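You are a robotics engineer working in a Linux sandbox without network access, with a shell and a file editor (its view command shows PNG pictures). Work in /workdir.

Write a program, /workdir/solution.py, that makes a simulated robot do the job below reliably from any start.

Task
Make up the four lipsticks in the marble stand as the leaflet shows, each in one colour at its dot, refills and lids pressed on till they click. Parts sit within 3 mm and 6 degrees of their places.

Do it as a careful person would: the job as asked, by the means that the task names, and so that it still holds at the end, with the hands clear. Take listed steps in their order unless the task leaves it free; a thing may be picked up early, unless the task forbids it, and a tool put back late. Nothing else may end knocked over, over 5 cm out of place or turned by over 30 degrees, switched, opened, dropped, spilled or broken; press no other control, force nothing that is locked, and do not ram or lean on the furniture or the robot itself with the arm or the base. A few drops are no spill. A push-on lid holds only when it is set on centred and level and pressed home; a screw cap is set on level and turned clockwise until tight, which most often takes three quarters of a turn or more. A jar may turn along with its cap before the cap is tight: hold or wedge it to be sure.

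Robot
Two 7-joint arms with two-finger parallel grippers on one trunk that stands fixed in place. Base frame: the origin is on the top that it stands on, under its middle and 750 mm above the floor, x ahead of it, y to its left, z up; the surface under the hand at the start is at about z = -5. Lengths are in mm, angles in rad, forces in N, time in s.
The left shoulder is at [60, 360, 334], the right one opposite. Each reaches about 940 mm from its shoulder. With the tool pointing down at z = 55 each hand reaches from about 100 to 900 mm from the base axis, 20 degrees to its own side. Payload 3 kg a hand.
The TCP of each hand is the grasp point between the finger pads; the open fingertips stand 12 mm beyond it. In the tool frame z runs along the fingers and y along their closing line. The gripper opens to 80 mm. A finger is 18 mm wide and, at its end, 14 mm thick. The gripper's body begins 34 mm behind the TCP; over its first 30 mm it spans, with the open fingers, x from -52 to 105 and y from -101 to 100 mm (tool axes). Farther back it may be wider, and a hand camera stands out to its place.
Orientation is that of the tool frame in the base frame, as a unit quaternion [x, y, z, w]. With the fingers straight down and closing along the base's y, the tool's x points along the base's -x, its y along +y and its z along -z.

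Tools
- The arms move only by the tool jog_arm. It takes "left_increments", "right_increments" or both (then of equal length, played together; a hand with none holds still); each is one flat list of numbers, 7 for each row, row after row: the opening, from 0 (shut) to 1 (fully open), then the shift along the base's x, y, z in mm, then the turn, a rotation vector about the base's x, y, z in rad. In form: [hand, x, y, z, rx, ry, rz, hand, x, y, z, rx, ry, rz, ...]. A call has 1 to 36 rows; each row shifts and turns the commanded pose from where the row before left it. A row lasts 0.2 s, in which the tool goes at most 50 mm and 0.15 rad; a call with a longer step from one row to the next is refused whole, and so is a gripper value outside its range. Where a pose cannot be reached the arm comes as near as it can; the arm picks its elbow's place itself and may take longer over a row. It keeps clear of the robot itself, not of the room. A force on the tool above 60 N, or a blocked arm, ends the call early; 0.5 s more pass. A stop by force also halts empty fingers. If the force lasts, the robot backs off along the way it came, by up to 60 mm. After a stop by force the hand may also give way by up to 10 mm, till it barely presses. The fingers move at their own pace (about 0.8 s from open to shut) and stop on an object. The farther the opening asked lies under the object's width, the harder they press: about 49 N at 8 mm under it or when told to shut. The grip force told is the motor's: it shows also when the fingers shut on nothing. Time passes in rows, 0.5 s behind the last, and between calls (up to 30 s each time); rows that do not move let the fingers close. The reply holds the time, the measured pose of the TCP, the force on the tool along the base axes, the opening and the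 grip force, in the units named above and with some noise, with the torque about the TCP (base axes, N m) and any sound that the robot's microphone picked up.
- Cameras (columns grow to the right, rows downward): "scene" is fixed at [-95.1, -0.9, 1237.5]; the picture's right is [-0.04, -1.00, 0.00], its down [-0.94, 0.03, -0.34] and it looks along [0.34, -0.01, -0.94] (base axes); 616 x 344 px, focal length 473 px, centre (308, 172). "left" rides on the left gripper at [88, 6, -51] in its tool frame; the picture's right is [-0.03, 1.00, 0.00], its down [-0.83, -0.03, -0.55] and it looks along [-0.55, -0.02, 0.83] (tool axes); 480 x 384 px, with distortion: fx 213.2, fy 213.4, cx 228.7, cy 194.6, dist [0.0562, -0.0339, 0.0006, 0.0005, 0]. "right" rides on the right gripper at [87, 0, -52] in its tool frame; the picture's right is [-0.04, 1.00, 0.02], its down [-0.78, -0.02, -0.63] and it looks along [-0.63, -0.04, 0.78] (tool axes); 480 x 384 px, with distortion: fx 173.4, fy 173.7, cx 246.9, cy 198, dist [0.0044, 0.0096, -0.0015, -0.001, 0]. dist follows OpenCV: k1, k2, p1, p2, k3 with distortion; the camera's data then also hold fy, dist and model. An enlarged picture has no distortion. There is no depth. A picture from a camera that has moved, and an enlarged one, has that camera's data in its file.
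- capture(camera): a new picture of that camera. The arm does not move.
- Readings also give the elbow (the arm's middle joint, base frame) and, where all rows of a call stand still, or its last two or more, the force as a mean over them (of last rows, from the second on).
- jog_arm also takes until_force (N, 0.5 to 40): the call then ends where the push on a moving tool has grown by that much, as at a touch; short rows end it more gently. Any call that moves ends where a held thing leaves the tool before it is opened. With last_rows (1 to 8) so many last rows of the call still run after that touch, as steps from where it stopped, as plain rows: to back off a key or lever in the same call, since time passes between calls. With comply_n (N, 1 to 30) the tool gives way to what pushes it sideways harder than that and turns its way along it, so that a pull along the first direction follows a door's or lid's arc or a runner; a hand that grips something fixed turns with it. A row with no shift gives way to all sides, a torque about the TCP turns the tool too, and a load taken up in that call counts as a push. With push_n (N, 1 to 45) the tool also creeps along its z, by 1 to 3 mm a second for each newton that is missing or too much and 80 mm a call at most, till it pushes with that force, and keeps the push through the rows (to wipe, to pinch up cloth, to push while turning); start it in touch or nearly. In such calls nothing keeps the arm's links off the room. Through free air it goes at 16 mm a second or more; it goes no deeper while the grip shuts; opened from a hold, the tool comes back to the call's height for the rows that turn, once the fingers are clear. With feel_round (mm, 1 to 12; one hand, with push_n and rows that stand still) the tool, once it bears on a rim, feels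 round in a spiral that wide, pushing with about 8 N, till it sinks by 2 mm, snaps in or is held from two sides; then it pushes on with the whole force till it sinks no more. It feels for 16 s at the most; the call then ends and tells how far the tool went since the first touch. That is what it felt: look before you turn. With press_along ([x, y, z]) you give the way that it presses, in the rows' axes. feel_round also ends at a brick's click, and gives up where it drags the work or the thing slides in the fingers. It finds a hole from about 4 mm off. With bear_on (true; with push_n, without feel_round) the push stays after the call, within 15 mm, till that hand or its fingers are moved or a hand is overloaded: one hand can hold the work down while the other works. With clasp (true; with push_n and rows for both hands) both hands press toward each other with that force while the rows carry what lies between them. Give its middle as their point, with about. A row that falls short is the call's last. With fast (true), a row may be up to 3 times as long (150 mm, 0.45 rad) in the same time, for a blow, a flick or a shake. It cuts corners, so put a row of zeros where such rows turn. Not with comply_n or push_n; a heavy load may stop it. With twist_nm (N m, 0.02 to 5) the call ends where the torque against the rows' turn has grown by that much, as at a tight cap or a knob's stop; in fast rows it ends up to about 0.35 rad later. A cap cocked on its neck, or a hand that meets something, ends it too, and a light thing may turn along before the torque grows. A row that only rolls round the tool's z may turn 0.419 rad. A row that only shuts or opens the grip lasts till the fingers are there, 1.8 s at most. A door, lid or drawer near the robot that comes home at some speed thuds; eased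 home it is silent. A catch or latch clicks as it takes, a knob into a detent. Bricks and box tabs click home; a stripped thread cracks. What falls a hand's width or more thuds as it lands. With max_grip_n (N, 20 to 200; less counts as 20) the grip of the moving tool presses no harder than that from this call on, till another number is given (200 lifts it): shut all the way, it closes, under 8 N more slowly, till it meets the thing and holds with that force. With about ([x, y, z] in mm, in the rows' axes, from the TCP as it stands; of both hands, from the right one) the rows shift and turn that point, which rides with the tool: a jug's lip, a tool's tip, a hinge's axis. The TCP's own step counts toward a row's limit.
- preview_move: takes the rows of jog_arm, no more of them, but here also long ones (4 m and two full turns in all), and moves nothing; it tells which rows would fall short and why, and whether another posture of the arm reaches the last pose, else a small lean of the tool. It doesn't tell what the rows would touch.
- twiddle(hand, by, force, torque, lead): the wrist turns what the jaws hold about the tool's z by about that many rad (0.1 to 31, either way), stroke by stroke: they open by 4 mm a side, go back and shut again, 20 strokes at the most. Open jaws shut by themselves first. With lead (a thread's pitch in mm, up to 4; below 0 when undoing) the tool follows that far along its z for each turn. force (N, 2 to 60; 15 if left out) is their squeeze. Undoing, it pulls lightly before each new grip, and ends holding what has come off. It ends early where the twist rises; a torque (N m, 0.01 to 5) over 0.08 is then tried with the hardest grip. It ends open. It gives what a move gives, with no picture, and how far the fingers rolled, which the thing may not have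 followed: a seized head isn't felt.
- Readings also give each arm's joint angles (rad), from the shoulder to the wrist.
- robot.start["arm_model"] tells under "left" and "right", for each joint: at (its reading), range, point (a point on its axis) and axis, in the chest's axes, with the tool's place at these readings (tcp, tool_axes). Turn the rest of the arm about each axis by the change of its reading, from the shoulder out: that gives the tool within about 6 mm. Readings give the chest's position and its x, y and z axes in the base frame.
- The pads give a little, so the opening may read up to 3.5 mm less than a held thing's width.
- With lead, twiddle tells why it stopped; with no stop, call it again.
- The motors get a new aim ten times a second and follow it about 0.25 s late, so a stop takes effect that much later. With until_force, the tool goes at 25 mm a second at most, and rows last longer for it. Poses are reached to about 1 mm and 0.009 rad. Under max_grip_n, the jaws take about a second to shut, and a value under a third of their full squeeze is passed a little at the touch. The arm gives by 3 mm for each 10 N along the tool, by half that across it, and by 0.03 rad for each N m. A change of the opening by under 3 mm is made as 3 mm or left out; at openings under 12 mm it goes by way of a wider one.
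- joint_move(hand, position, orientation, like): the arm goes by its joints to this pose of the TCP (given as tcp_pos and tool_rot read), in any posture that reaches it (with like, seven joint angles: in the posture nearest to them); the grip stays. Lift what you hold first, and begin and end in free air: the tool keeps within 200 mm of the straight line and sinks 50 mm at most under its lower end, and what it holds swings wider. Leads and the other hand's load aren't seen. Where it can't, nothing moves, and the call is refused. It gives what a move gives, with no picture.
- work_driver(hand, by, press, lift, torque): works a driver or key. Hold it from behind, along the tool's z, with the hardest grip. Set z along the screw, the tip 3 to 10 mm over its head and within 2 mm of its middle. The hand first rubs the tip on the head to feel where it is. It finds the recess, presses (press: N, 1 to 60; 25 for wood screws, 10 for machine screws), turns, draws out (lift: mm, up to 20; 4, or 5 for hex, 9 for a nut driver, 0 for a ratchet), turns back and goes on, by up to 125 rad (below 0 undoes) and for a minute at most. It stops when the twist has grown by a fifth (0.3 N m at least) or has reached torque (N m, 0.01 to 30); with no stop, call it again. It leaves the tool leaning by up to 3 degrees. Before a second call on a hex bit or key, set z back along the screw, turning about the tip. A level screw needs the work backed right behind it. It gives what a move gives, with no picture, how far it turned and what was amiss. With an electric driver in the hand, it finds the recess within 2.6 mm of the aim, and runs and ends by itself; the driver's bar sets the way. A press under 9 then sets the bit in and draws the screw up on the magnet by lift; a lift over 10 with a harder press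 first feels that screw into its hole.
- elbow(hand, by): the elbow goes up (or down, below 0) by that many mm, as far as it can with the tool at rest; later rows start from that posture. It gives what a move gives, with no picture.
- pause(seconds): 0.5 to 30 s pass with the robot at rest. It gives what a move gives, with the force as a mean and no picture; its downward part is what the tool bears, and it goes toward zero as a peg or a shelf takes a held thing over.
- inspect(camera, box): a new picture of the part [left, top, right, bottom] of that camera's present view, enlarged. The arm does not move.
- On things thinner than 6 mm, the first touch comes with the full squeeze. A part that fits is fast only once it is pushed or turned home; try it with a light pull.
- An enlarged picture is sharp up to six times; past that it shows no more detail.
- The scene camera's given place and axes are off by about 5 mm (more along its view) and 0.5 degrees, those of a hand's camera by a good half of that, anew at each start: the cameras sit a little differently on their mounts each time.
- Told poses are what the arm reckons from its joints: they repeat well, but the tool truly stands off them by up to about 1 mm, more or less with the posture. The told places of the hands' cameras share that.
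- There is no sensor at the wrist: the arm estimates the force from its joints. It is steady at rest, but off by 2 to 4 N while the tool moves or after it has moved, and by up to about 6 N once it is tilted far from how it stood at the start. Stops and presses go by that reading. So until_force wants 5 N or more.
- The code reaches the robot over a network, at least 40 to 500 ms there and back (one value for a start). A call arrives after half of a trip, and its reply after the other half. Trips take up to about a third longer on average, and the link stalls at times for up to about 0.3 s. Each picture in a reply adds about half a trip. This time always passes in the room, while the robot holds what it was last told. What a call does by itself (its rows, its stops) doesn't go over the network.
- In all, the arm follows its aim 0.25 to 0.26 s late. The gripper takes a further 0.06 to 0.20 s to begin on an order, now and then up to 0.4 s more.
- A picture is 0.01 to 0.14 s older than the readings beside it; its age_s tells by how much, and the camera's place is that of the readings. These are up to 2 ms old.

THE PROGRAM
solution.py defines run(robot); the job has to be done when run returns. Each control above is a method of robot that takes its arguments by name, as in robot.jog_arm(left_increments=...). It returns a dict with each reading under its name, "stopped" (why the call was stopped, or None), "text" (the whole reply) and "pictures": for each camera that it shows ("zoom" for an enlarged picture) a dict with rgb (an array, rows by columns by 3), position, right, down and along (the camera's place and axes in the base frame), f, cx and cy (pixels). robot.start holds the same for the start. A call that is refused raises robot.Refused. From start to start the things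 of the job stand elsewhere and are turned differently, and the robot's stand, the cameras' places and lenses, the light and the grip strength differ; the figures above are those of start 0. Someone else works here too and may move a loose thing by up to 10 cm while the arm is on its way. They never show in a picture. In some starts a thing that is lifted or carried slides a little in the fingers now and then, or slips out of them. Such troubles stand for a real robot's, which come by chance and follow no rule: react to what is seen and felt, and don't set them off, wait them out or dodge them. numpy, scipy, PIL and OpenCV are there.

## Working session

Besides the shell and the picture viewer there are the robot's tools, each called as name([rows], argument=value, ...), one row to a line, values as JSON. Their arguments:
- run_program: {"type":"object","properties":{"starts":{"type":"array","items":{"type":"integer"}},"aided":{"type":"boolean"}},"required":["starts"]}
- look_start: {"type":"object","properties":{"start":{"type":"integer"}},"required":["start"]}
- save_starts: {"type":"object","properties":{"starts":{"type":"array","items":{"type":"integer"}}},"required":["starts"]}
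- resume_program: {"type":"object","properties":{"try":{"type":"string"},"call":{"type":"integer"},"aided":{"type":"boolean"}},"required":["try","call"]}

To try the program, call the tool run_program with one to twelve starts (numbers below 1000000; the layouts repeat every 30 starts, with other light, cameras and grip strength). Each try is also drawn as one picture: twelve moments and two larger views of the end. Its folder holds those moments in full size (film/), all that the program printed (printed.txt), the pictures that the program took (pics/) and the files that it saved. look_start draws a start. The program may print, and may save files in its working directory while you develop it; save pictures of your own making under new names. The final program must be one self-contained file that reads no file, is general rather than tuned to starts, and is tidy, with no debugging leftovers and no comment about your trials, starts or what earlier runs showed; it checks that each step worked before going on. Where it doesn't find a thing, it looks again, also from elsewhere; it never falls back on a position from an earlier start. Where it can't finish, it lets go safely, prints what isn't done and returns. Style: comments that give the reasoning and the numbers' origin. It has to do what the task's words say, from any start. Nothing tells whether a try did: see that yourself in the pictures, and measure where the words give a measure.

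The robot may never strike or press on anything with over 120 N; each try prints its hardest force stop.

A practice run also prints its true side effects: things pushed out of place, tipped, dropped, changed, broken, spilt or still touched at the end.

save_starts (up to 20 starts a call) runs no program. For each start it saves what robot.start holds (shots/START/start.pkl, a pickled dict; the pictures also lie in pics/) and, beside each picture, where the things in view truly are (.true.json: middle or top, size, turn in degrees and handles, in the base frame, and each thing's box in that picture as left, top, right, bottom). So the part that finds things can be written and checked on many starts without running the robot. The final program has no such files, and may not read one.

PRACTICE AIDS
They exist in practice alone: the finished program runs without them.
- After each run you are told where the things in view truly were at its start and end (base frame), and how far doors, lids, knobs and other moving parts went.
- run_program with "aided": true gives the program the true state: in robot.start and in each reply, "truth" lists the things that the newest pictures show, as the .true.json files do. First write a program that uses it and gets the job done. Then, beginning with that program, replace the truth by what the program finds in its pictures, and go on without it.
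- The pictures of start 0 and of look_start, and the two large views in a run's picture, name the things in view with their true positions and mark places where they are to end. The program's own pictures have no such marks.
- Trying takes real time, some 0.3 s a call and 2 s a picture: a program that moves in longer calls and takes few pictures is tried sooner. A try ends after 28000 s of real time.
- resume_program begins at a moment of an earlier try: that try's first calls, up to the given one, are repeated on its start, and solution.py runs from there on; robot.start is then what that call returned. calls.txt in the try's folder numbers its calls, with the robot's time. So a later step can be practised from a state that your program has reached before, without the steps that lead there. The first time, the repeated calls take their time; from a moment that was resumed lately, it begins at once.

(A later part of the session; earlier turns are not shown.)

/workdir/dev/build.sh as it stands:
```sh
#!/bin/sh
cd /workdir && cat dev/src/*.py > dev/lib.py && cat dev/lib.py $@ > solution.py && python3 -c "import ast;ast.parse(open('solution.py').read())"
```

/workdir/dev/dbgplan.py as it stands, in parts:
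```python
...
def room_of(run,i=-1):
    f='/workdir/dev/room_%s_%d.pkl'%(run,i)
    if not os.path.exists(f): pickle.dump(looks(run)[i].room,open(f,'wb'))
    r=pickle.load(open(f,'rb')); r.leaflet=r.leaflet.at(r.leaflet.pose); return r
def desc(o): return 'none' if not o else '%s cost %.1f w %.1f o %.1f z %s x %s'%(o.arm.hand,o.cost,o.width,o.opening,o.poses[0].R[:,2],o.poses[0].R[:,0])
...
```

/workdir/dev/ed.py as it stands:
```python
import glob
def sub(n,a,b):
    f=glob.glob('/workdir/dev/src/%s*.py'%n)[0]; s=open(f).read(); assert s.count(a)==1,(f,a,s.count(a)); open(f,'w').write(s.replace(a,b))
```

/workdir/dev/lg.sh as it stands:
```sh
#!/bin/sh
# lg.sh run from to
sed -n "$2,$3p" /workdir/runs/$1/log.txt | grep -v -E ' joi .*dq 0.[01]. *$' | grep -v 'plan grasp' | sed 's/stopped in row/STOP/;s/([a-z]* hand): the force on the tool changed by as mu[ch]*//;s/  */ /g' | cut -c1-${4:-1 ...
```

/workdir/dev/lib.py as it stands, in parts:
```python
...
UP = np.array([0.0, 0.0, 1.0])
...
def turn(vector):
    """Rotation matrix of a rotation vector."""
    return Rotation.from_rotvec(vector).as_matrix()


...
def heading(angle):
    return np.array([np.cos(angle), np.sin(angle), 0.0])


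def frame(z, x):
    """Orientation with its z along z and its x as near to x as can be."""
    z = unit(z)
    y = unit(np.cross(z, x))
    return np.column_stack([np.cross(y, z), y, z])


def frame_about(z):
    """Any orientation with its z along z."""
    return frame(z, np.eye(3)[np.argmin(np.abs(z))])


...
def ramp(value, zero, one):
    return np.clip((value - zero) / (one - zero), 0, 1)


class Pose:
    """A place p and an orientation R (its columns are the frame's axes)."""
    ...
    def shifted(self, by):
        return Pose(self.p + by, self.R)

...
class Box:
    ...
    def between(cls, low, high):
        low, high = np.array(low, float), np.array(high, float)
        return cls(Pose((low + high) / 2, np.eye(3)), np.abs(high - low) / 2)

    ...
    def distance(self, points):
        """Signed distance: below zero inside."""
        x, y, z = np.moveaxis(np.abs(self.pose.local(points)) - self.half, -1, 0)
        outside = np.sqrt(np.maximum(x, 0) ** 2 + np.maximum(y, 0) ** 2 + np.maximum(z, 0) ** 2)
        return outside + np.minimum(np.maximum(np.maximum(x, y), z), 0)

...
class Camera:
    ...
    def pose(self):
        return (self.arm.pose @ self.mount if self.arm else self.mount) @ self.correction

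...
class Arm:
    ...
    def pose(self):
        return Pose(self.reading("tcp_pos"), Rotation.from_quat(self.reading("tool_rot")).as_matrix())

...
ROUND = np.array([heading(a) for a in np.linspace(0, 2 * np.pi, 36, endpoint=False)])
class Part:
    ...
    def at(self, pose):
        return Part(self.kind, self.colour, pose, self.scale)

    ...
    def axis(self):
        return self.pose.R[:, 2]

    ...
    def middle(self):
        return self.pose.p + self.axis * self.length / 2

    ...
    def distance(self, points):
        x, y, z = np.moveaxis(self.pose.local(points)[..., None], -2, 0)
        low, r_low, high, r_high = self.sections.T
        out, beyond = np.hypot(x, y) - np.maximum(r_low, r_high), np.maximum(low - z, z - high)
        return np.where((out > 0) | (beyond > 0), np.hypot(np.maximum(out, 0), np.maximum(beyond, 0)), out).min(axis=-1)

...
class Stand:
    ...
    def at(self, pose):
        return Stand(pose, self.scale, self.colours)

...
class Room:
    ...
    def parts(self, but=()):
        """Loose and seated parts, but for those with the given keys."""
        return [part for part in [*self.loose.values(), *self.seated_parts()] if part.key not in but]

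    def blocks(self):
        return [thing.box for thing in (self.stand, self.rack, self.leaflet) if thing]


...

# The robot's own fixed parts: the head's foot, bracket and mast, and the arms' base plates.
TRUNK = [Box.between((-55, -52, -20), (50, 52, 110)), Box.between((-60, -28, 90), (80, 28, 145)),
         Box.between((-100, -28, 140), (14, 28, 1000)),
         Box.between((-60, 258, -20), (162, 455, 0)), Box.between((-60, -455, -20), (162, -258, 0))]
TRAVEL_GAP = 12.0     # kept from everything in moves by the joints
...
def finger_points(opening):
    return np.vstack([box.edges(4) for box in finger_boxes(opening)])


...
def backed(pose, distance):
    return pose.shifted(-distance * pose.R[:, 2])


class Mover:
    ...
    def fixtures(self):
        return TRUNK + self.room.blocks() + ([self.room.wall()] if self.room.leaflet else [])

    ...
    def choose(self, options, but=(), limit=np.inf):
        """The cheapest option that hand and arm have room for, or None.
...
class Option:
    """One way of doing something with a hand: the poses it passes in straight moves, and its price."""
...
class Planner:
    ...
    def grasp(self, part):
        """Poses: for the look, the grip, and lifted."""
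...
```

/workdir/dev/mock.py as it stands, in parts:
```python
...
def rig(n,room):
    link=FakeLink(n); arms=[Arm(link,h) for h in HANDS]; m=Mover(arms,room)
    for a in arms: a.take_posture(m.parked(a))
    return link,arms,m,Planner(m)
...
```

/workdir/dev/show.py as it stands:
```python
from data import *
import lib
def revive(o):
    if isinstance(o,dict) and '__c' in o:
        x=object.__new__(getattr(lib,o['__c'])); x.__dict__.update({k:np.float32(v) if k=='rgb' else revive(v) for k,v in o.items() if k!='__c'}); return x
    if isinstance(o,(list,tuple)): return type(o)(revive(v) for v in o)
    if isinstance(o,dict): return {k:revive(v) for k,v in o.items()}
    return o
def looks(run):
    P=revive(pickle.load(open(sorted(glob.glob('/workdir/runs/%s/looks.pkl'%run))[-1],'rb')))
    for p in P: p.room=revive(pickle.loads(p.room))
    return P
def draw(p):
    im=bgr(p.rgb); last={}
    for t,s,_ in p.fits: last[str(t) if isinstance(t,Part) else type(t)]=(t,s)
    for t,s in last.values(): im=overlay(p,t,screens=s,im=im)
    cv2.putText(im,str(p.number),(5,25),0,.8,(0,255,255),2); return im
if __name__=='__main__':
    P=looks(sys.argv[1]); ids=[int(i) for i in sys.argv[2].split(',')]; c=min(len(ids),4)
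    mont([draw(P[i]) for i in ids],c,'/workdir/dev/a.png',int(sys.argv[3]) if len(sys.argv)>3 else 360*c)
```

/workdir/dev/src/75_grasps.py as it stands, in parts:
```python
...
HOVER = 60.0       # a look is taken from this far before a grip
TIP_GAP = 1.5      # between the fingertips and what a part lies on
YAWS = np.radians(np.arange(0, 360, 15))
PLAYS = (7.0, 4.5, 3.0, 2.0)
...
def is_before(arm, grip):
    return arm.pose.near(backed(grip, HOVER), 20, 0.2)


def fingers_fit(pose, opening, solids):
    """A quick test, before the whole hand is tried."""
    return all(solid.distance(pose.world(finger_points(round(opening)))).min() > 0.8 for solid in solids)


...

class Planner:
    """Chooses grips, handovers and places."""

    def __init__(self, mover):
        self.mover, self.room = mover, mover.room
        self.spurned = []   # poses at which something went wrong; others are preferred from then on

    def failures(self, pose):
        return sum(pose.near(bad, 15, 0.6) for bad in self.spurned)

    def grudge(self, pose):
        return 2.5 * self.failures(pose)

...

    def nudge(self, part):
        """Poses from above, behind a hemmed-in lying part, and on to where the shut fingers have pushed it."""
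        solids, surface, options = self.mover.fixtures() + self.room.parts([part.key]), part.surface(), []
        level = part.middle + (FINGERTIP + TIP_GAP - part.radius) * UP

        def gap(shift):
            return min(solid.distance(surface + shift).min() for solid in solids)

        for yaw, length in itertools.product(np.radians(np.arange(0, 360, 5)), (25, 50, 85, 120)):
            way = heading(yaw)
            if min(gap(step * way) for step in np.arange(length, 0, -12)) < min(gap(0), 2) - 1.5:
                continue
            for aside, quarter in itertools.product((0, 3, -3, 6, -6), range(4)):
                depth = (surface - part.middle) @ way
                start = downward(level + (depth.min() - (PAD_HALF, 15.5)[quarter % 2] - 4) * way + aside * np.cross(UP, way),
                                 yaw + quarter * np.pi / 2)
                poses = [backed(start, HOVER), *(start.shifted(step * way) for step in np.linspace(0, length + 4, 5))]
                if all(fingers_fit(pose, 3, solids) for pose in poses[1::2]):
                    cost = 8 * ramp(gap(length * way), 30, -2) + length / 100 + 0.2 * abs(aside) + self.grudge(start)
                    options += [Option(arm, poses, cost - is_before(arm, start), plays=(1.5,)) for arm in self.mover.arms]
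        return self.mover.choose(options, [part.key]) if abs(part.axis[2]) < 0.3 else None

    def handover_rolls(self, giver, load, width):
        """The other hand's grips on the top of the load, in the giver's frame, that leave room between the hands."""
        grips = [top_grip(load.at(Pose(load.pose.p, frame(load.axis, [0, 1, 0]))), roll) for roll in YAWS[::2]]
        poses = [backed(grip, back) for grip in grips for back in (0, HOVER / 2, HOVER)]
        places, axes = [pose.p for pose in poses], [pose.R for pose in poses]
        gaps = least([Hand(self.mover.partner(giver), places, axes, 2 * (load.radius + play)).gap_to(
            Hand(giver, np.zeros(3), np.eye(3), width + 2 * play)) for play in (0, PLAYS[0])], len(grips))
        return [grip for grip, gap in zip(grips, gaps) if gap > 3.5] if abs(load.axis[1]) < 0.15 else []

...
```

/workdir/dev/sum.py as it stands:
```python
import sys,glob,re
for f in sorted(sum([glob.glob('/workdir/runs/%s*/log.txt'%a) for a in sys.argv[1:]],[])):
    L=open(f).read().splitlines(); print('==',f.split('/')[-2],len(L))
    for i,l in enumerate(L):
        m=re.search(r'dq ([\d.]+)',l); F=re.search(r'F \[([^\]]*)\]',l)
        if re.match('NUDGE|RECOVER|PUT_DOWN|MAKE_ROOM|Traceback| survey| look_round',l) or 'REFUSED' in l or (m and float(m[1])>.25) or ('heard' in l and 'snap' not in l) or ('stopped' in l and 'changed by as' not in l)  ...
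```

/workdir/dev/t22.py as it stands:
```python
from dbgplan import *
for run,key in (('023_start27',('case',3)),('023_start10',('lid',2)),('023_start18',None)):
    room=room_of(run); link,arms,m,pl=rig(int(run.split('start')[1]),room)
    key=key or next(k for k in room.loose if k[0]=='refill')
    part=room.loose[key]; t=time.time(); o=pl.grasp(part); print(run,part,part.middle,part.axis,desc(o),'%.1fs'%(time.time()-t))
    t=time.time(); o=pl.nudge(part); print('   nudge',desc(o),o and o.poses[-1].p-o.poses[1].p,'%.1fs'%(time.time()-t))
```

View /workdir/dev/a.png

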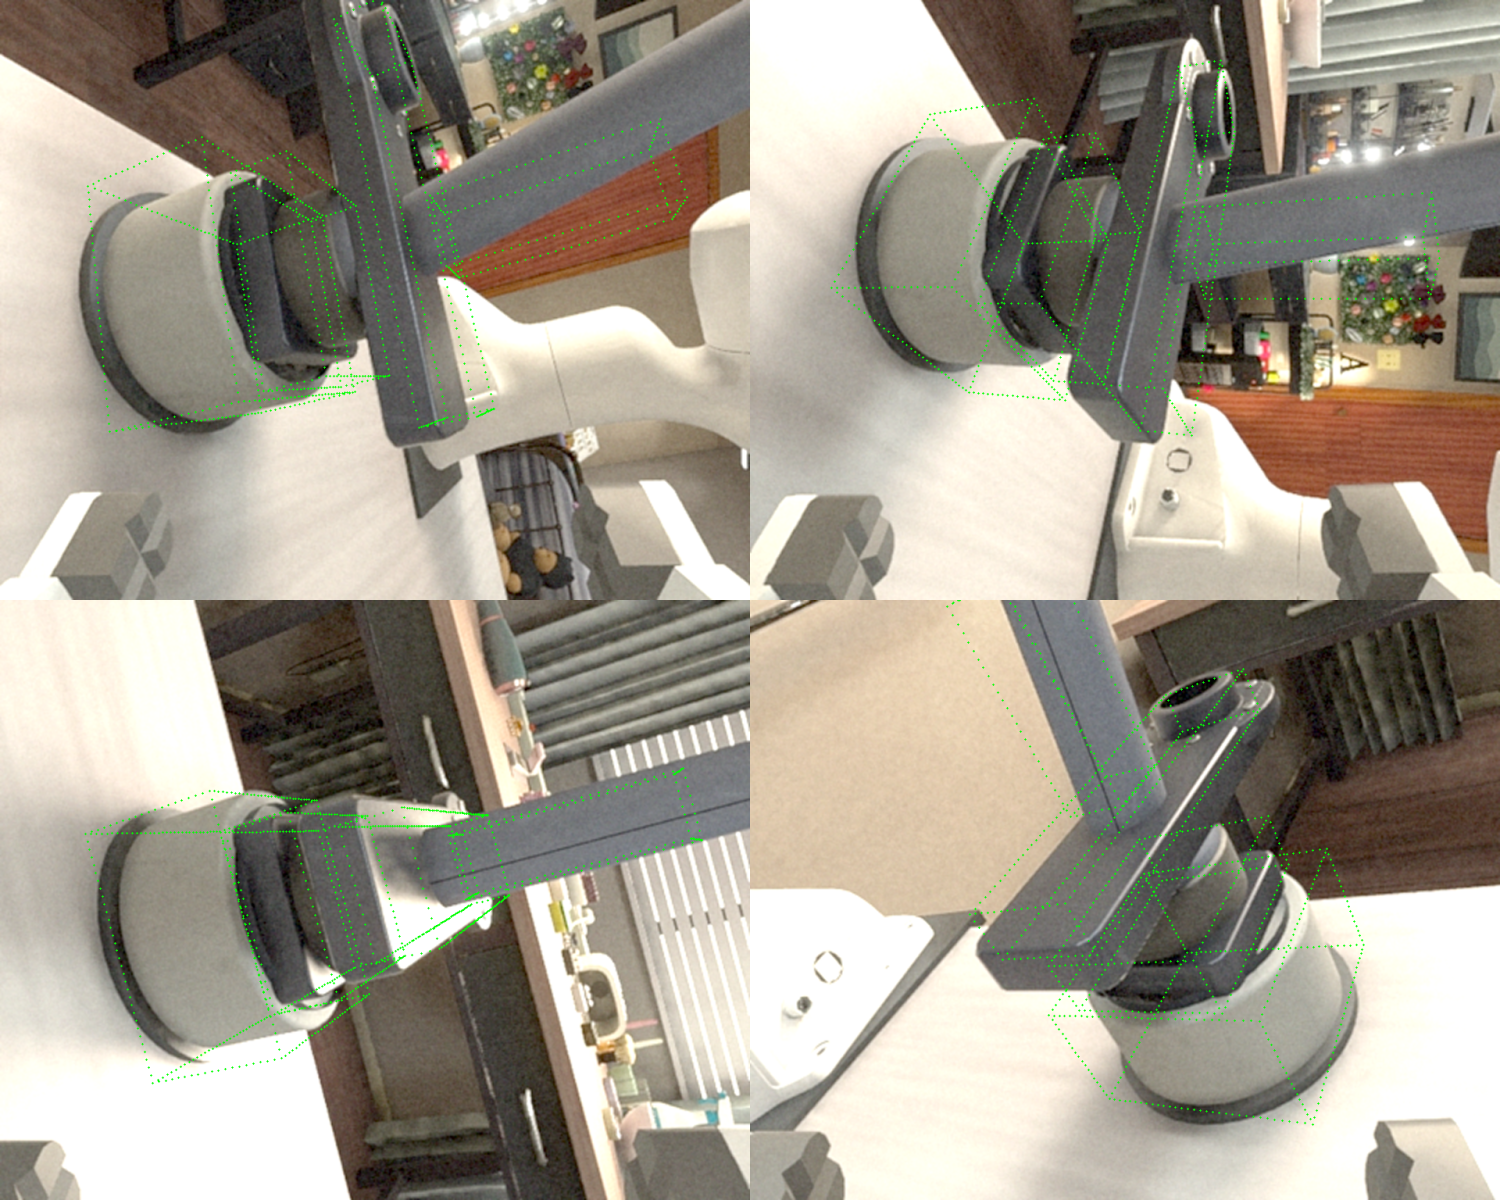

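```bash
cd /workdir/dev && python3 - <<'EOF'
from ed import sub
import re
sub('70','''TRUNK = [Box.between((-55, -52, -20), (50, 52, 110)), Box.between((-60, -28, 90), (80, 28, 145)),
         Box.between((-100, -28, 140), (14, 28, 1000)),
         Box.between((-60, 258, -20), (162, 455, 0)), Box.between((-60, -455, -20), (162, -258, 0))]''',
'''TRUNK = [Box.between((-54, -32, -20), (54, 32, 68)), Box.between((-40, -54, -20), (40, 54, 68)),
         Box.between((-115, -23, 88), (73, 23, 113)), Box.between((-100, -20, 110), (15, 20, 1000)),
         Box.between((-105, 258, -20), (162, 455, 0)), Box.between((-105, -455, -20), (162, -258, 0))]''')
sub('70',"the head's foot, bracket and mast, and the arms' base plates.","the head's round foot, its bar and mast, and the arms' base plates.")
s=open('src/75_grasps.py').read()
a=s.index('    def nudge(self, part):'); b=s.index('    def handover_rolls')
s=s[:a]+'''    def nudge(self, part):
        """Poses for the look, behind a hemmed-in lying part, and on to where the shut fingers have pushed it."""
        if abs(part.axis[2]) > 0.3:
            return None
        surface = part.surface()
        solids = [solid for solid in self.mover.fixtures() + self.room.parts([part.key]) if solid.distance(part.middle) < 220]

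        def gaps(shift):
            return np.array([solid.distance(surface + shift).min() for solid in solids])

        # A slot between two blocks lets a part out only along itself.
        ways = [*ROUND, *(side * box.pose.R[:, 0] for box in self.room.blocks() for side in (-1, 1))]
        wanted = np.array([80 if solid in TRUNK else 30 for solid in solids])
        pushes = [(4 * ramp(gaps(length * way), wanted, -2).sum() + length / 100, length, way)
                  for way, length in itertools.product(ways, (25, 50, 85, 120))
                  if all(np.all(gaps(step * way) > np.minimum(gaps(0), 2) - 2.5) for step in np.arange(length, 0, -12))]
        for _, length, way in sorted(pushes, key=lambda push: push[0])[:80]:
            options = []
            for start, cost in pushing_poses(part, way):
                poses = [backed(start, HOVER), *(start.shifted(step * way) for step in np.linspace(0, length + RUN_UP, 5))]
                if self.failures(start) < 2 and all(fingers_fit(pose, 3, solids) for pose in poses[1::2]):
                    options += [Option(arm, poses, cost + self.grudge(start) - is_before(arm, start), plays=(1.5,))
                                for arm in self.mover.arms]
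            best = self.mover.choose(options, [part.key])
            if best:
                return best
        return None

'''+s[b:]
s=s.replace('''class Planner:
''','''def pushing_poses(part, way):
    """Poses, with their costs, that have the shut fingertips just off the table behind a lying part."""
    rear = part.middle + ((part.surface() - part.middle) @ way).min() * way - part.radius * UP
    side = np.cross(UP, way)
    for x, lean in itertools.product((way, side, -way, -side), np.radians([0, 10, -10, 20, -20, 40, -40])):
        axes = frame(-UP, x) @ turn([0, lean, 0])
        points = finger_points(3) @ axes.T
        tips = points[points[:, 2] < points[:, 2].min() + 1.5 * part.radius]
        place = rear - ((tips @ way).max() + RUN_UP) * way - (tips @ side).mean() * side + (TIP_GAP - tips[:, 2].min()) * UP
        for aside in (0, 3, -3, 6, -6):
            yield Pose(place + aside * side, axes), 3 * abs(lean) + 0.2 * abs(aside)


class Planner:
''')
s=s.replace('''YAWS = np''','''RUN_UP = 4.0       # between the fingertips and a part that they are to push
YAWS = np''')
open('src/75_grasps.py','w').write(s)
EOF
python3 t22.py
```

```text
023_start27 purple case [ 124.55 -254.85   15.87] [0. 0. 1.] left cost 4.0 w 22.4 o 36.4 z [-0.25 -0.43 -0.87] x [ 0.43  0.75 -0.5 ] 17.3s
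   nudge none None 0.0s
023_start10 pink lid [106.51   3.75   5.89] [ 0.84 -0.54  0.  ] left cost 15.2 w 22.2 o 36.2 z [-0.32  0.07 -0.94] x [-0.78  0.54  0.31] 8.1s
   nudge left cost 6.1 w 0.0 o 3.0 z [-0.32  0.11 -0.94] x [ 0.89 -0.3  -0.34] [27.94 84.5   0.  ] 8.1s
023_start18 red refill [511.96 -28.51  -0.17] [-0.41 -0.91  0.  ] left cost 23.1 w 54.5 o 68.5 z [ 0.1  -0.02 -0.99] x [-0.98  0.14 -0.1 ] 0.7s
   nudge left cost 3.2 w 0.0 o 3.0 z [ 0.17 -0.02 -0.98] x [-0.98  0.11 -0.17] [ -14.23 -123.18    0.  ] 0.7s
```

```bash
cd /workdir/dev && ./build.sh dev/dbg.py && cat > t24.py <<'EOF'
from dbgplan import *
room=room_of('023_start10'); link,arms,m,pl=rig(10,room); key=('lid',2); p0=room.loose[key]; rng=np.random.default_rng(int(sys.argv[1]))
for k in range(30):
    while True:
        c=np.array([[0,0,0],[60,360,0],[60,-360,0.]][k%3]); r=rng.uniform(65,130) if k%3==0 else rng.uniform(110,200); a=rng.uniform(-np.pi,np.pi)
        mid=c+r*heading(a); mid[2]=p0.middle[2]; ax=heading(rng.uniform(0,6.28))
        part=p0.at(Pose(mid-ax*p0.length/2,frame_about(ax)))
        if mid[0]>0 and min(b.distance(part.surface()).min() for b in TRUNK)>0: break
    out=[]; t=time.time()
    for i in range(3):
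        room.loose[key]=part; o=pl.grasp(part)
        if o: out.append('grasp '+desc(o)); break
        o=pl.nudge(part)
        if not o: out.append('STUCK'); break
        d=o.poses[-1].p-o.poses[1].p; out.append('nudge %s'%d.round()); part=part.at(part.pose.shifted(d))
    print(mid.round(),ax.round(1),*out,'%.0fs'%(time.time()-t),flush=True)
EOF
nohup python3 t24.py 0 > t24.out 2>&1 &
```

```text
(no output)
```

run_program(starts=[27,18,24,20,26])

```text
start 27: the program ran to its end; ended at 994 s after 469 calls; force stops 0; side effects: none; picture: runs/026_start27/film.png
truly, at the start (base frame, mm): lipstick stand middle [308.0, 6.0, 11.0], turned -98.0 degrees; lipstick case middle [379.0, 156.0, 16.0], turned -54.0 degrees; lipstick case middle [287.0, 215.0, 16.0], turned 111.0 degrees; lipstick case middle [185.0, -38.0, 16.0], turned -7.0 degrees; lipstick case middle [124.0, -253.0, 16.0], turned -159.0 degrees; lipstick refill middle [395.0, -37.0, 32.0], turned -43.0 degrees; lipstick lid middle [344.0, -281.0, 10.0], turned -60.0 degrees; lipstick refill middle [431.0, -163.0, 7.0], turned -35.0 degrees; lipstick lid middle [252.0, -179.0, 10.0], turned -67.0 degrees; lipstick refill middle [449.0, 96.0, 7.0], turned 53.0 degrees; lipstick lid middle [310.0, -221.0, 10.0], turned -7.0 degrees; lipstick refill middle [400.0, 11.0, 32.0], turned 100.0 degrees; lipstick lid middle [397.0, 266.0, 10.0], turned -148.0 degrees; leaflet middle [572.0, -38.0, 137.0], turned -100.0 degrees; refill rack middle [398.0, -13.0, 9.0], turned -97.0 degrees
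truly, at the end (base frame, mm): lipstick stand middle [308.0, 5.0, 11.0], turned -98.0 degrees; lipstick case middle [326.0, 77.0, 24.0], turned 127.0 degrees; lipstick case middle [320.0, 28.0, 24.0], turned 51.0 degrees; lipstick case middle [313.0, -20.0, 24.0], turned 51.0 degrees; lipstick case middle [307.0, -69.0, 24.0], turned -98.0 degrees; lipstick lid middle [326.0, 77.0, 65.0], turned 179.0 degrees; lipstick lid middle [320.0, 28.0, 65.0], turned 149.0 degrees; lipstick refill middle [313.0, -20.0, 54.0], turned 135.0 degrees; lipstick lid middle [313.0, -20.0, 65.0], turned 136.0 degrees; lipstick lid middle [307.0, -69.0, 65.0], turned -16.0 degrees
Setback: the left hand did not get hold of the purple case.
Setback: the left hand did not get hold of the purple case.
Setback: the stand is not where it was.
All four lipsticks are made up.

start 18: the program ran to its end; ended at 818 s after 483 calls; force stops 0; side effects: none; picture: runs/026_start18/film.png
truly, at the start (base frame, mm): lipstick stand middle [342.0, 16.0, 2.0], turned -96.0 degrees; lipstick case middle [328.0, 282.0, 8.0], turned 173.0 degrees; lipstick case middle [231.0, 161.0, 8.0], turned -28.0 degrees; lipstick case middle [330.0, 216.0, 8.0], turned -22.0 degrees; lipstick case middle [545.0, 341.0, 8.0], turned 91.0 degrees; lipstick refill middle [512.0, -29.0, -1.0], turned -25.0 degrees; lipstick lid middle [354.0, -313.0, 2.0], turned -159.0 degrees; lipstick refill middle [452.0, -173.0, -1.0], turned 52.0 degrees; lipstick lid middle [429.0, -229.0, 14.0], turned -53.0 degrees; lipstick refill middle [441.0, 154.0, -1.0], turned 40.0 degrees; lipstick lid middle [208.0, -129.0, 2.0], turned 53.0 degrees; lipstick refill middle [434.0, -87.0, -1.0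], turned 93.0 degrees; lipstick lid middle [282.0, -379.0, 2.0], turned -77.0 degrees; leaflet middle [624.0, -14.0, 124.0], turned -94.0 degrees; refill rack middle [478.0, -3.0, 1.0], turned 86.0 degrees
truly, at the end (base frame, mm): lipstick stand middle [342.0, 16.0, 2.0], turned -96.0 degrees; lipstick case middle [357.0, 87.0, 16.0], turned 24.0 degrees; lipstick case middle [352.0, 38.0, 16.0], turned -178.0 degrees; lipstick case middle [346.0, -9.0, 16.0], turned -68.0 degrees; lipstick case middle [342.0, -56.0, 16.0], turned 120.0 degrees; lipstick refill middle [357.0, 87.0, 45.0], turned 154.0 degrees; lipstick lid middle [357.0, 87.0, 56.0], turned 150.0 degrees; lipstick refill middle [352.0, 38.0, 45.0], turned 31.0 degrees; lipstick lid middle [352.0, 38.0, 56.0], turned 22.0 degrees; lipstick refill middle [346.0, -9.0, 45.0], turned 89.0 degrees; lipstick lid middle [346.0, -9.0, 56.0], turned 149.0 degrees; lipstick refill middle [342.0, -56.0, 45.0], turned -147.0 degrees; lipstick lid middle [342.0, -56.0, 56.0], turned 150.0 degrees
All four lipsticks are made up.

start 24: the program ran to its end; ended at 1082 s after 509 calls; force stops 0; side effects: none; picture: runs/026_start24/film.png
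truly, at the start (base frame, mm): lipstick stand middle [269.0, -36.0, 10.0], turned 88.0 degrees; lipstick case middle [287.0, 317.0, 16.0], turned 80.0 degrees; lipstick case middle [360.0, 211.0, 16.0], turned -86.0 degrees; lipstick case middle [138.0, 89.0, 16.0], turned -58.0 degrees; lipstick case middle [131.0, 226.0, 16.0], turned 163.0 degrees; lipstick refill middle [413.0, 153.0, 7.0], turned -93.0 degrees; lipstick lid middle [281.0, -270.0, 9.0], turned -126.0 degrees; lipstick refill middle [366.0, -135.0, 7.0], turned 13.0 degrees; lipstick lid middle [285.0, -196.0, 9.0], turned -117.0 degrees; lipstick refill middle [362.0, 18.0, 33.0], turned 0.0 degrees; lipstick lid middle [174.0, -260.0, 9.0], turned 67.0 degrees; lipstick refill middle [345.0, 119.0, 33.0], turned 136.0 degrees; lipstick lid middle [86.0, -157.0, 9.0], turned 15.0 degrees; leaflet middle [522.0, 67.0, 123.0], turned -93.0 degrees; refill rack middle [358.0, 43.0, 8.0], turned -80.0 degrees
truly, at the end (base frame, mm): lipstick stand middle [269.0, -36.0, 10.0], turned 88.0 degrees; lipstick case middle [258.0, -111.0, 24.0], turned 50.0 degrees; lipstick case middle [260.0, -60.0, 24.0], turned -101.0 degrees; lipstick case middle [262.0, -9.0, 24.0], turned -88.0 degrees; lipstick case middle [264.0, 41.0, 24.0], turned 67.0 degrees; lipstick refill middle [258.0, -111.0, 55.0], turned 13.0 degrees; lipstick lid middle [258.0, -111.0, 67.0], turned 179.0 degrees; lipstick refill middle [260.0, -60.0, 55.0], turned -116.0 degrees; lipstick lid middle [260.0, -60.0, 67.0], turned -166.0 degrees; lipstick refill middle [262.0, -9.0, 55.0], turned 92.0 degrees; lipstick lid middle [262.0, -9.0, 67.0], turned 73.0 degrees; lipstick refill middle [264.0, 41.0, 55.0], turned 90.0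 degrees; lipstick lid middle [264.0, 41.0, 67.0], turned 166.0 degrees
Setback: the purple case has slipped out of the right hand.
Setback: the pink lid has slipped out of the left hand.
All four lipsticks are made up.

start 20: the program ran to its end; ended at 910 s after 544 calls; force stops 0; side effects: none; picture: runs/026_start20/film.png
truly, at the start (base frame, mm): lipstick stand middle [222.0, -100.0, 12.0], turned 82.0 degrees; lipstick case middle [301.0, 93.0, 18.0], turned -162.0 degrees; lipstick case middle [258.0, 110.0, 18.0], turned -179.0 degrees; lipstick case middle [330.0, -55.0, 18.0], turned -81.0 degrees; lipstick case middle [468.0, 163.0, 18.0], turned -87.0 degrees; lipstick refill middle [380.0, -83.0, 35.0], turned -168.0 degrees; lipstick lid middle [346.0, -383.0, 12.0], turned 20.0 degrees; lipstick refill middle [352.0, -238.0, 9.0], turned 171.0 degrees; lipstick lid middle [225.0, -271.0, 12.0], turned -49.0 degrees; lipstick refill middle [362.0, 64.0, 9.0], turned 97.0 degrees; lipstick lid middle [26.0, -106.0, 12.0], turned -61.0 degrees; lipstick refill middle [364.0, -132.0, 35.0], turned -51.0 degrees; lipstick lid middle [262.0, -379.0, 12.0], turned -147.0 degrees; leaflet middle [517.0, -149.0, 129.0], turned -100.0 degrees; refill rack middle [372.0, -107.0, 10.0], turned -108.0 degrees
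truly, at the end (base frame, mm): lipstick stand middle [226.0, -97.0, 12.0], turned 82.0 degrees; lipstick case middle [207.0, -171.0, 26.0], turned 169.0 degrees; lipstick case middle [214.0, -122.0, 26.0], turned -45.0 degrees; lipstick case middle [221.0, -71.0, 26.0], turned -36.0 degrees; lipstick case middle [228.0, -21.0, 26.0], turned -70.0 degrees; lipstick refill middle [207.0, -171.0, 57.0], turned -109.0 degrees; lipstick lid middle [207.0, -171.0, 69.0], turned 146.0 degrees; lipstick refill middle [214.0, -122.0, 57.0], turned 76.0 degrees; lipstick lid middle [214.0, -122.0, 69.0], turned 160.0 degrees; lipstick refill middle [221.0, -71.0, 57.0], turned -175.0 degrees; lipstick lid middle [221.0, -71.0, 69.0], turned 122.0 degrees; lipstick refill middle [228.0, -21.0, 57.0], turned -127.0 degrees; lipstick lid middle [228.0, -21.0, 69.0], turned -152.0 degrees
Setback: the pink refill has slipped out of the left hand.
Setback: the pink refill did not go in.
All four lipsticks are made up.

start 26: the program ran to its end; ended at 951 s after 559 calls; force stops 0; side effects: none; picture: runs/026_start26/film.png
truly, at the start (base frame, mm): lipstick stand middle [352.0, -105.0, 4.0], turned -80.0 degrees; lipstick case middle [298.0, 151.0, 9.0], turned -54.0 degrees; lipstick case middle [169.0, -51.0, 9.0], turned 94.0 degrees; lipstick case middle [149.0, 199.0, 9.0], turned -179.0 degrees; lipstick case middle [279.0, -140.0, 9.0], turned -39.0 degrees; lipstick refill middle [412.0, 89.0, 25.0], turned 162.0 degrees; lipstick lid middle [404.0, -455.0, 3.0], turned -120.0 degrees; lipstick refill middle [479.0, -97.0, 1.0], turned 34.0 degrees; lipstick lid middle [456.0, -246.0, 3.0], turned -68.0 degrees; lipstick refill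 middle [428.0, 45.0, 25.0], turned 31.0 degrees; lipstick lid middle [298.0, -292.0, 3.0], turned -36.0 degrees; lipstick refill middle [396.0, 133.0, 25.0], turned -177.0 degrees; lipstick lid middle [313.0, -377.0, 3.0], turned -42.0 degrees; leaflet middle [620.0, -12.0, 125.0], turned -77.0 degrees; refill rack middle [420.0, 67.0, 2.0], turned -70.0 degrees
truly, at the end (base frame, mm): lipstick stand middle [353.0, -106.0, 4.0], turned -80.0 degrees; lipstick case middle [348.0, -36.0, 17.0], turned -89.0 degrees; lipstick case middle [356.0, -82.0, 17.0], turned -56.0 degrees; lipstick refill middle [348.0, -36.0, 45.0], turned -16.0 degrees; lipstick lid middle [348.0, -36.0, 56.0], turned -165.0 degrees; lipstick refill middle [356.0, -82.0, 45.0], turned 105.0 degrees; lipstick lid middle [356.0, -82.0, 56.0], turned 150.0 degrees; lipstick refill middle [364.0, -128.0, 45.0], turned -88.0 degrees; lipstick lid middle [364.0, -128.0, 56.0], turned -165.0 degrees; lipstick refill middle [372.0, -174.0, 45.0], turned 169.0 degrees; lipstick lid middle [372.0, -174.0, 56.0], turned 150.0 degrees
Setback: the purple case did not go in.
Setback: the purple case did not go in.
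Setback: the purple case has slipped out of the left hand.
All four lipsticks are made up.
```

```bash
cd /workdir/dev && tail -n 3 ../runs/026*/printed.txt; python3 sum.py 026 | cut -c1-170; cat t24.out
```

```text
==> ../runs/026_start18/printed.txt <==
All four lipsticks are made up.

==> ../runs/026_start20/printed.txt <==
Setback: the pink refill has slipped out of the left hand.
Setback: the pink refill did not go in.
All four lipsticks are made up.

==> ../runs/026_start24/printed.txt <==
Setback: the purple case has slipped out of the right hand.
Setback: the pink lid has slipped out of the left hand.
All four lipsticks are made up.

==> ../runs/026_start26/printed.txt <==
Setback: the purple case did not go in.
Setback: the purple case has slipped out of the left hand.
All four lipsticks are made up.

==> ../runs/026_start27/printed.txt <==
Setback: the left hand did not get hold of the purple case.
Setback: the stand is not where it was.
All four lipsticks are made up.
== 026_start18 765
249 PUT_DOWN right
335 PUT_DOWN right
408 MAKE_ROOM ('refill', 0)
409 NUDGE ('refill', 0)
454 PUT_DOWN right
== 026_start20 909
89    #69 115s joi l [299.2  94.   94.4] F [ 1.1 -0.2  0.4] o 37.6  dq 0.27 
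147    #105 REFUSED joint_move was refused: it found no way there; nothing moved
214    #146 232s jog l [358.9  89.6  88. ] F [ 0.2 -2.  -0.8] o 0.0  stopped in row 4 (left hand): the held thing left the tool; the comman
216 RECOVER the pink refill has slipped out of the left hand
218  survey
267    #193 REFUSED joint_move was refused: it found no way there; nothing moved
378 RECOVER the pink refill did not go in
580 PUT_DOWN right
585    #332 530s joi r [471.6   9.9 275.3] F [ 0.7  0.5 -0.9] o 22.0  dq 0.35 
764 PUT_DOWN right
837 PUT_DOWN left
== 026_start24 848
130    #90 221s joi r [229.2 129.7  97.1] F [-0.1 -1.2  1. ] o 0.0  dq 1.09 stopped (right hand): the held thing left the tool; the commanded pose
132 RECOVER the purple case has slipped out of the right hand
134  survey
227 PUT_DOWN left
395 PUT_DOWN right
628 PUT_DOWN left
729 PUT_DOWN left
758    #440 951s jog l [ 317.  -257.8   87. ] F [ 0.4 -1.  -2.2] o 0.0  stopped in row 4 (left hand): the held thing left the tool; the comman
760 RECOVER the pink lid has slipped out of the left hand
762  survey
788 PUT_DOWN left
== 026_start26 828
41  look_round (170, -120)
47  look_round (260, -400)
52  look_round (400, -250)
57  look_round (20, -150)
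63  look_round (400, 0)
70  look_round (170, 120)
78  look_round (580, -330)
84  look_round (20, 150)
101  look_round (400, 250)
122  look_round (260, 420)
127  look_round (580, 400)
171  survey
176  look_round (170, -120)
268 PUT_DOWN left
299 RECOVER the purple case did not go in
310 RECOVER the purple case did not go in
313    #226 398s joi l [ 372.8 -171.2   94.8] F [0.4 0.9 1.3] o 0.0  dq 2.34 stopped (left hand): the held thing left the tool; the commanded pose 
315 RECOVER the purple case has slipped out of the left hand
317  survey
341 PUT_DOWN left
416 PUT_DOWN right
== 026_start27 780
40  look_round (170, 120)
163    #113 285s jog l [ 124.7 -251.3   42.2] F [0.2 1.7 0.6] o 36.3   left hand out of reach, approached as far as the arm can: row 8 (row 8: the arm would meet the robo
165 RECOVER the left hand did not get hold of the purple case
177    #119 345s jog l [ 123.9 -251.3   41.9] F [-0.2  1.1 -0.1] o 36.3   left hand out of reach, approached as far as the arm can: row 8 (row 8: the arm would meet the r
179 RECOVER the left hand did not get hold of the purple case
201 PUT_DOWN left
469 PUT_DOWN left
707 RECOVER the stand is not where it was
708  survey
[  13. -106.    6.] [1.  0.3 0. ] grasp right cost 16.1 w 46.1 o 60.1 z [ 0.22  0.34 -0.91] x [-0.5  -0.76 -0.41] 18s
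[ 81. 523.   6.] [-1.  -0.3  0. ] grasp left cost 15.1 w 36.0 o 50.0 z [-0.15 -0.15 -0.98] x [ 0.68  0.7  -0.21] 14s
[ 183. -470.    6.] [ 1. -0.  0.] STUCK 136s
[ 51. 118.   6.] [-0.6 -0.8  0. ] grasp right cost 3.7 w 22.2 o 36.2 z [-0.1   0.07 -0.99] x [0.59 0.81 0.  ] 1s
[192. 249.   6.] [0.7 0.8 0. ] grasp right cost 13.6 w 46.1 o 60.1 z [-0.4  -0.05 -0.91] x [-0.91 -0.11  0.41] 14s
[ 233. -332.    6.] [-0.4  0.9  0. ] grasp left cost 14.0 w 46.1 o 60.1 z [-0.36  0.18 -0.91] x [ 0.82 -0.41 -0.41] 13s
[79. 38.  6.] [-0.4  0.9  0. ] STUCK 33s
[146. 221.   6.] [-0.8  0.6  0. ] grasp right cost 1.2 w 22.2 o 36.2 z [-0.16  0.13 -0.98] x [ 0.76 -0.62 -0.21] 1s
[  33. -548.    6.] [-0.7 -0.7  0. ] STUCK 31s
[ 31. -98.   6.] [-0.5 -0.9  0. ] grasp right cost 17.3 w 27.8 o 41.8 z [ 0.09  0.4  -0.91] x [-0.21 -0.89 -0.41] 9s
[168. 462.   6.] [ 1. -0.  0.] grasp left cost 16.4 w 36.0 o 50.0 z [-0.18 -0.1  -0.98] x [ 0.86  0.46 -0.21] 16s
[ 249. -409.    6.] [ 0. -1.  0.] grasp left cost 13.8 w 46.1 o 60.1 z [-0.26 -0.31 -0.91] x [ 0.58  0.71 -0.41] 7s
[96. 18.  6.] [ 0.2 -1.   0. ] STUCK 76s
[ 74. 507.   6.] [-0.2 -1.   0. ] grasp left cost 5.4 w 22.2 o 36.2 z [-0.12  0.03 -0.99] x [0.24 0.97 0.  ] 0s
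[ 243. -383.    6.] [0.1 1.  0. ] grasp left cost 14.0 w 46.1 o 60.1 z [-0.3  -0.27 -0.91] x [ 0.68  0.61 -0.41] 31s
[ 94. -35.   6.] [ 0.9 -0.4  0. ] nudge [80. 95.  0.] grasp right cost 1.2 w 22.2 o 36.2 z [-0.19  0.09 -0.98] x [-0.89  0.41  0.21] 20s
[ 73. 473.   6.] [-0.8 -0.7  0. ] STUCK 58s
[  82. -250.    6.] [1.  0.1 0. ] STUCK 80s
[114.   9.   6.] [ 0.9 -0.4  0. ] grasp left cost 9.4 w 22.2 o 36.2 z [-0.37  0.18 -0.91] x [ 0.82 -0.4  -0.41] 1s
[188. 300.   6.] [ 1.  -0.2  0. ] grasp right cost 10.2 w 22.2 o 36.2 z [-0.4   0.09 -0.91] x [ 0.89 -0.2  -0.41] 5s
[  69. -520.    6.] [0.1 1.  0. ] STUCK 25s
[109.  44.   6.] [-0.2  1.   0. ] grasp right cost 14.7 w 46.1 o 60.1 z [-0.19 -0.36 -0.91] x [ 0.43  0.8  -0.41] 13s
[194. 216.   6.] [-0.9 -0.3  0. ] grasp right cost 1.2 w 22.2 o 36.2 z [-0.2  -0.07 -0.98] x [ 0.93  0.32 -0.21] 1s
[ 219. -453.    6.] [ 0.5 -0.9  0. ] grasp right cost 21.4 w 46.5 o 60.5 z [-0.59 -0.32 -0.74] x [-0.65 -0.36  0.67] 32s
[  16. -106.    6.] [-0.3 -1.   0. ] grasp right cost 11.2 w 22.2 o 36.2 z [ 0.06  0.2  -0.98] x [-0.29 -0.93 -0.21] 2s
[ 77. 223.   6.] [ 0.7 -0.8  0. ] grasp right cost 9.6 w 22.2 o 36.2 z [-0.26  0.31 -0.91] x [ 0.59 -0.69 -0.41] 6s
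[ 249. -347.    6.] [-0.6  0.8  0. ] grasp left cost 5.4 w 22.2 o 36.2 z [-0.12  0.17 -0.98] x [ 0.55 -0.81 -0.21] 1s
[  52. -119.    6.] [0.4 0.9 0. ] grasp right cost 3.9 w 22.2 o 36.2 z [ 0.  0. -1.] x [-0.41 -0.91  0.  ] 1s
[ 57. 173.   6.] [0.6 0.8 0. ] grasp left cost 7.6 w 22.2 o 36.2 z [-0.22 -0.09 -0.97] x [-0.6  -0.77  0.21] 3s
[  98. -194.    6.] [0.5 0.9 0. ] grasp left cost 6.6 w 22.2 o 36.2 z [-0.2  -0.35 -0.91] x [ 0.46  0.79 -0.41] 2s
```

```bash
cd /workdir/dev && ./lg.sh 026_start26 36 40 420; echo ...; ./lg.sh 026_start26 171 182 300; echo ...; ./lg.sh 026_start26 244 345 170
```

```text
 #42 63s jog r [ 342.6 -104.8 94.9] F [ 0.2 -1.8 -0.4] o 40.0 
 note_parts 
 orange lid [ 455 -247 3] [-0.4 0.9 0. ]; pink lid [ 297 -292 3] [-0.8 0.6 0. ]; orange refill [479 -97 1] [-0.8 -0.6 0. ]; red case [299 153 9] [0. 0. 1.]; pink case [149 201 9] [0. 0. 1.]; purple refill [397 134 25] [0. 0. 1.]; red refill [412 90 25] [0. 0. 1.]; pink refill [428 45 25] [0. 0. 1.]
...
 survey
 note_parts 
 orange lid [ 455 -247 3] [-0.4 0.9 0. ]; pink lid [ 297 -292 3] [-0.8 0.6 0. ]; orange refill [479 -97 1] [-0.8 -0.6 0. ]; red case [299 153 9] [0. 0. 1.]; pink case [149 201 9] [0. 0. 1.]; purple refill [397 134 25] [0. 0. 1.]; red refill [412 90 25] [0. 0. 1.]; pink refill [428 45 25] [0. 0. 1.]
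 look_round (170, -120)
 plan view [ 170. -120. -7.6] (210, 280) [2.1 3.9 1. 5. ] -> left cost 0.2 w 0.0 o 31.6 z [-0. -0. -1.] x [ 0.7 0.7 -0. ] 0.1s
 note_parts 
 pink lid [ 297 -292 3] [-0.8 0.6 0. ]; purple case [ 279 -140 9] [0. 0. 1.]
...
 #183 331s jog r [ 363.9 -127.2 93.2] F [-0.2 -0.1 1.5] o 31.6 
 sits_home right ('case', 2)
 fit pic51 Stand sup 0.97 d [-0.3 0. -0. ] rot [-0. -0. 0.]
 fit pic51 pink case sup 0.83 d [ 0.3 0. -0.2] rot [-0.1 0.2 0. ]
PICK ('case', 3)
 #185 334s jog l [399.9 323.7 619.6] F [0.2 0.5 0.4] o 35.6 
 look_closely left ('case', 3)
 note_parts 
 purple case [ 279 -140 9] [0. 0. 1.]
 fit pic52 purple case sup 0.93 d [ 0. -0.1 -0. ] rot [-0.1 -0.1 -0. ]
 #192 345s jog l [ 279.5 -140.2 66. ] F [1.1 0.2 1.5] o 35.6 
 #193 348s jog l [ 279.1 -140.4 24.1] F [0.5 0.5 1.4] o 35.6 
 #194 349s jog l [ 279.1 -140.3 23.9] F [0.6 0.4 1.2] o 20.5 
 #195 350s jog l [ 279.1 -140.3 23.9] F [0.4 0.2 1.2] o 20.5 
 #196 352s jog l [ 279.4 -140.2 43.7] F [0.8 0.6 0.8] o 20.5 
 #197 353s jog l [ 279.1 -139.7 99.6] F [ 0.7 -0.8 0.4] o 20.5 
PUT_DOWN left
 plan free_place left -> left cost 1.1 w 20.5 o 32.5 z [-0. 0. -1.] x [-1. 0. 0.] 0.1s
 #199 357s jog l [ 260. -199.9 44.3] F [ 0.5 -0.6 1.2] o 20.5 
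 #200 360s jog l [ 260.2 -200.3 23.8] F [ 0.2 -0.6 1.2] o 20.5 STOP 10 
 #201 361s jog l [ 260.2 -200.3 23.7] F [ 0.5 -0.5 0.6] o 32.7 
 #202 363s jog l [ 259.9 -199.7 98.9] F [-0.6 0.1 0.1] o 32.7 
PICK ('case', 3)
 #203 364s jog l [ 260. -200. 98.8] F [-0.6 0. 0.1] o 35.6 
 look_closely left ('case', 3)
 note_parts 
 purple case [ 260 -200 9] [0. 0. 1.]
 fit pic53 purple case sup 0.91 d [ 0.1 0. -0. ] rot [ 0. -0.1 0. ]
 #206 367s jog l [ 260.6 -200.5 66.1] F [0.4 0.2 1.6] o 35.6 
 #207 370s jog l [ 260.1 -200.4 23.9] F [1.6 0.9 1.6] o 35.6 
 #208 371s jog l [ 260.1 -200.4 24.1] F [1.6 1.1 1.9] o 20.5 
 #209 372s jog l [ 260.1 -200.4 24.1] F [1.5 1. 1.7] o 20.5 
 #210 374s jog l [ 260.4 -200.5 44. ] F [0.3 1.1 0.1] o 20.5 
 #211 375s jog l [ 260.2 -200.3 98.9] F [0.5 0.3 1.1] o 20.5 
INSERT left
 see_seat left
 fit pic54 purple case sup 1.00 d [-0.1 0.7 -0.2] rot [-0. 0.1 -0. ]
 fit pic54 Stand sup 0.95 d [0.5 0.5 0.2] rot [-0. -0. 0.]
 #214 378s jog l [ 371.2 -173.4 56.8] F [ 1.2 -0.3 1.1] o 20.5 
 #215 380s jog l [ 371.2 -173.1 49.5] F [-0.1 -0.3 0.9] o 20.5 
 #216 381s jog l [ 371.6 -172.9 45.4] F [-0.7 1.1 2. ] o 20.5 STOP 4 
 #217 383s jog l [ 371.6 -172.6 83.8] F [0.7 0.5 0.7] o 20.5 
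RECOVER the purple case did not go in
 #218 384s jog l [ 371.5 -172.4 112.3] F [ 1.6 0.5 -0.1] o 20.5 
INSERT left
 see_seat left
 fit pic55 purple case sup 0.99 d [-0. -0.5 0.3] rot [ 0. -0.1 -0. ]
 fit pic55 Stand sup 0.98 d [ 0.2 -0.2 0.1] rot [-0. -0. -0.]
 #221 388s jog l [ 371.1 -172.6 57.1] F [0.8 0.2 0.4] o 20.5 
 #222 389s jog l [ 372. -172.3 49.9] F [0.7 0.4 1.1] o 20.5 
 #223 391s jog l [ 372.6 -172.8 45. ] F [0.8 1. 2.1] o 20.5 STOP 4 
 #224 392s jog l [ 372.6 -172.5 84.2] F [1.4 0.3 1.6] o 20.5 
RECOVER the purple case did not go in
 #225 393s jog l [ 373.1 -172.5 113. ] F [ 1.8 0.5 -0.1] o 20.5 
INSERT left
 #226 398s joi l [ 372.8 -171.2 94.8] F [0.4 0.9 1.3] o 0.0 dq 2.34 stopped (left hand): the held thing left the tool; the commanded pose 
 #227 399s jog l [ 372.7 -171.1 94.7] F [0.4 0.9 1.6] o 40.0 
RECOVER the purple case has slipped out of the left hand
 #228 400s jog l [ 372.8 -170.7 111.9] F [ 0.1 0.1 -0.2] o 40.0 
 survey
 note_parts 
 orange lid [ 455 -247 3] [-0.4 0.9 0. ]; pink lid [ 297 -292 3] [-0.8 0.6 0. ]; purple case [ 368 -201 26] [-0.8 -0.6 0. ]; orange refill [479 -97 1] [-0.8 -0.6 0. ]; pu
PICK ('case', 3)
 #244 419s jog l [400.2 324.3 619.6] F [-0.4 1. 1. ] o 35.1 
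 look_closely left ('case', 3)
 note_parts 
 purple case [ 369 -201 26] [-0.8 -0.6 0. ]
 fit pic68 purple case sup 0.91 d [-0.1 -0. -0. ] rot [ 0.1 -0.1 -0.1]
 #249 427s jog l [ 385. -189.8 71.1] F [1.2 0.4 1.8] o 35.1 
 #250 430s jog l [ 385.2 -189.3 28.4] F [ 1. -0.2 1.4] o 35.1 
 #251 431s jog l [ 385.2 -189.3 28.5] F [ 1.1 -0.3 1.7] o 19.7 
 #252 432s jog l [ 385.2 -189.3 28.5] F [ 1. -0.2 1.9] o 19.7 
 #253 434s jog l [ 384.5 -189.1 48.2] F [1.2 2.3 1.1] o 19.7 
 #254 435s jog l [ 385.3 -189.3 103.6] F [0.7 0.9 0.8] o 19.7 
PUT_DOWN left
 plan free_place left -> left cost 1.2 w 19.7 o 31.7 z [ 0. 0. -1.] x [-1. 0. -0.] 0.1s
 #256 441s jog l [ 379.8 -320.2 26.4] F [1.7 1.2 0.9] o 19.7 
 #257 444s jog l [ 380.3 -320.6 6.1] F [-0.1 0.9 0.9] o 19.7 STOP 10 
```

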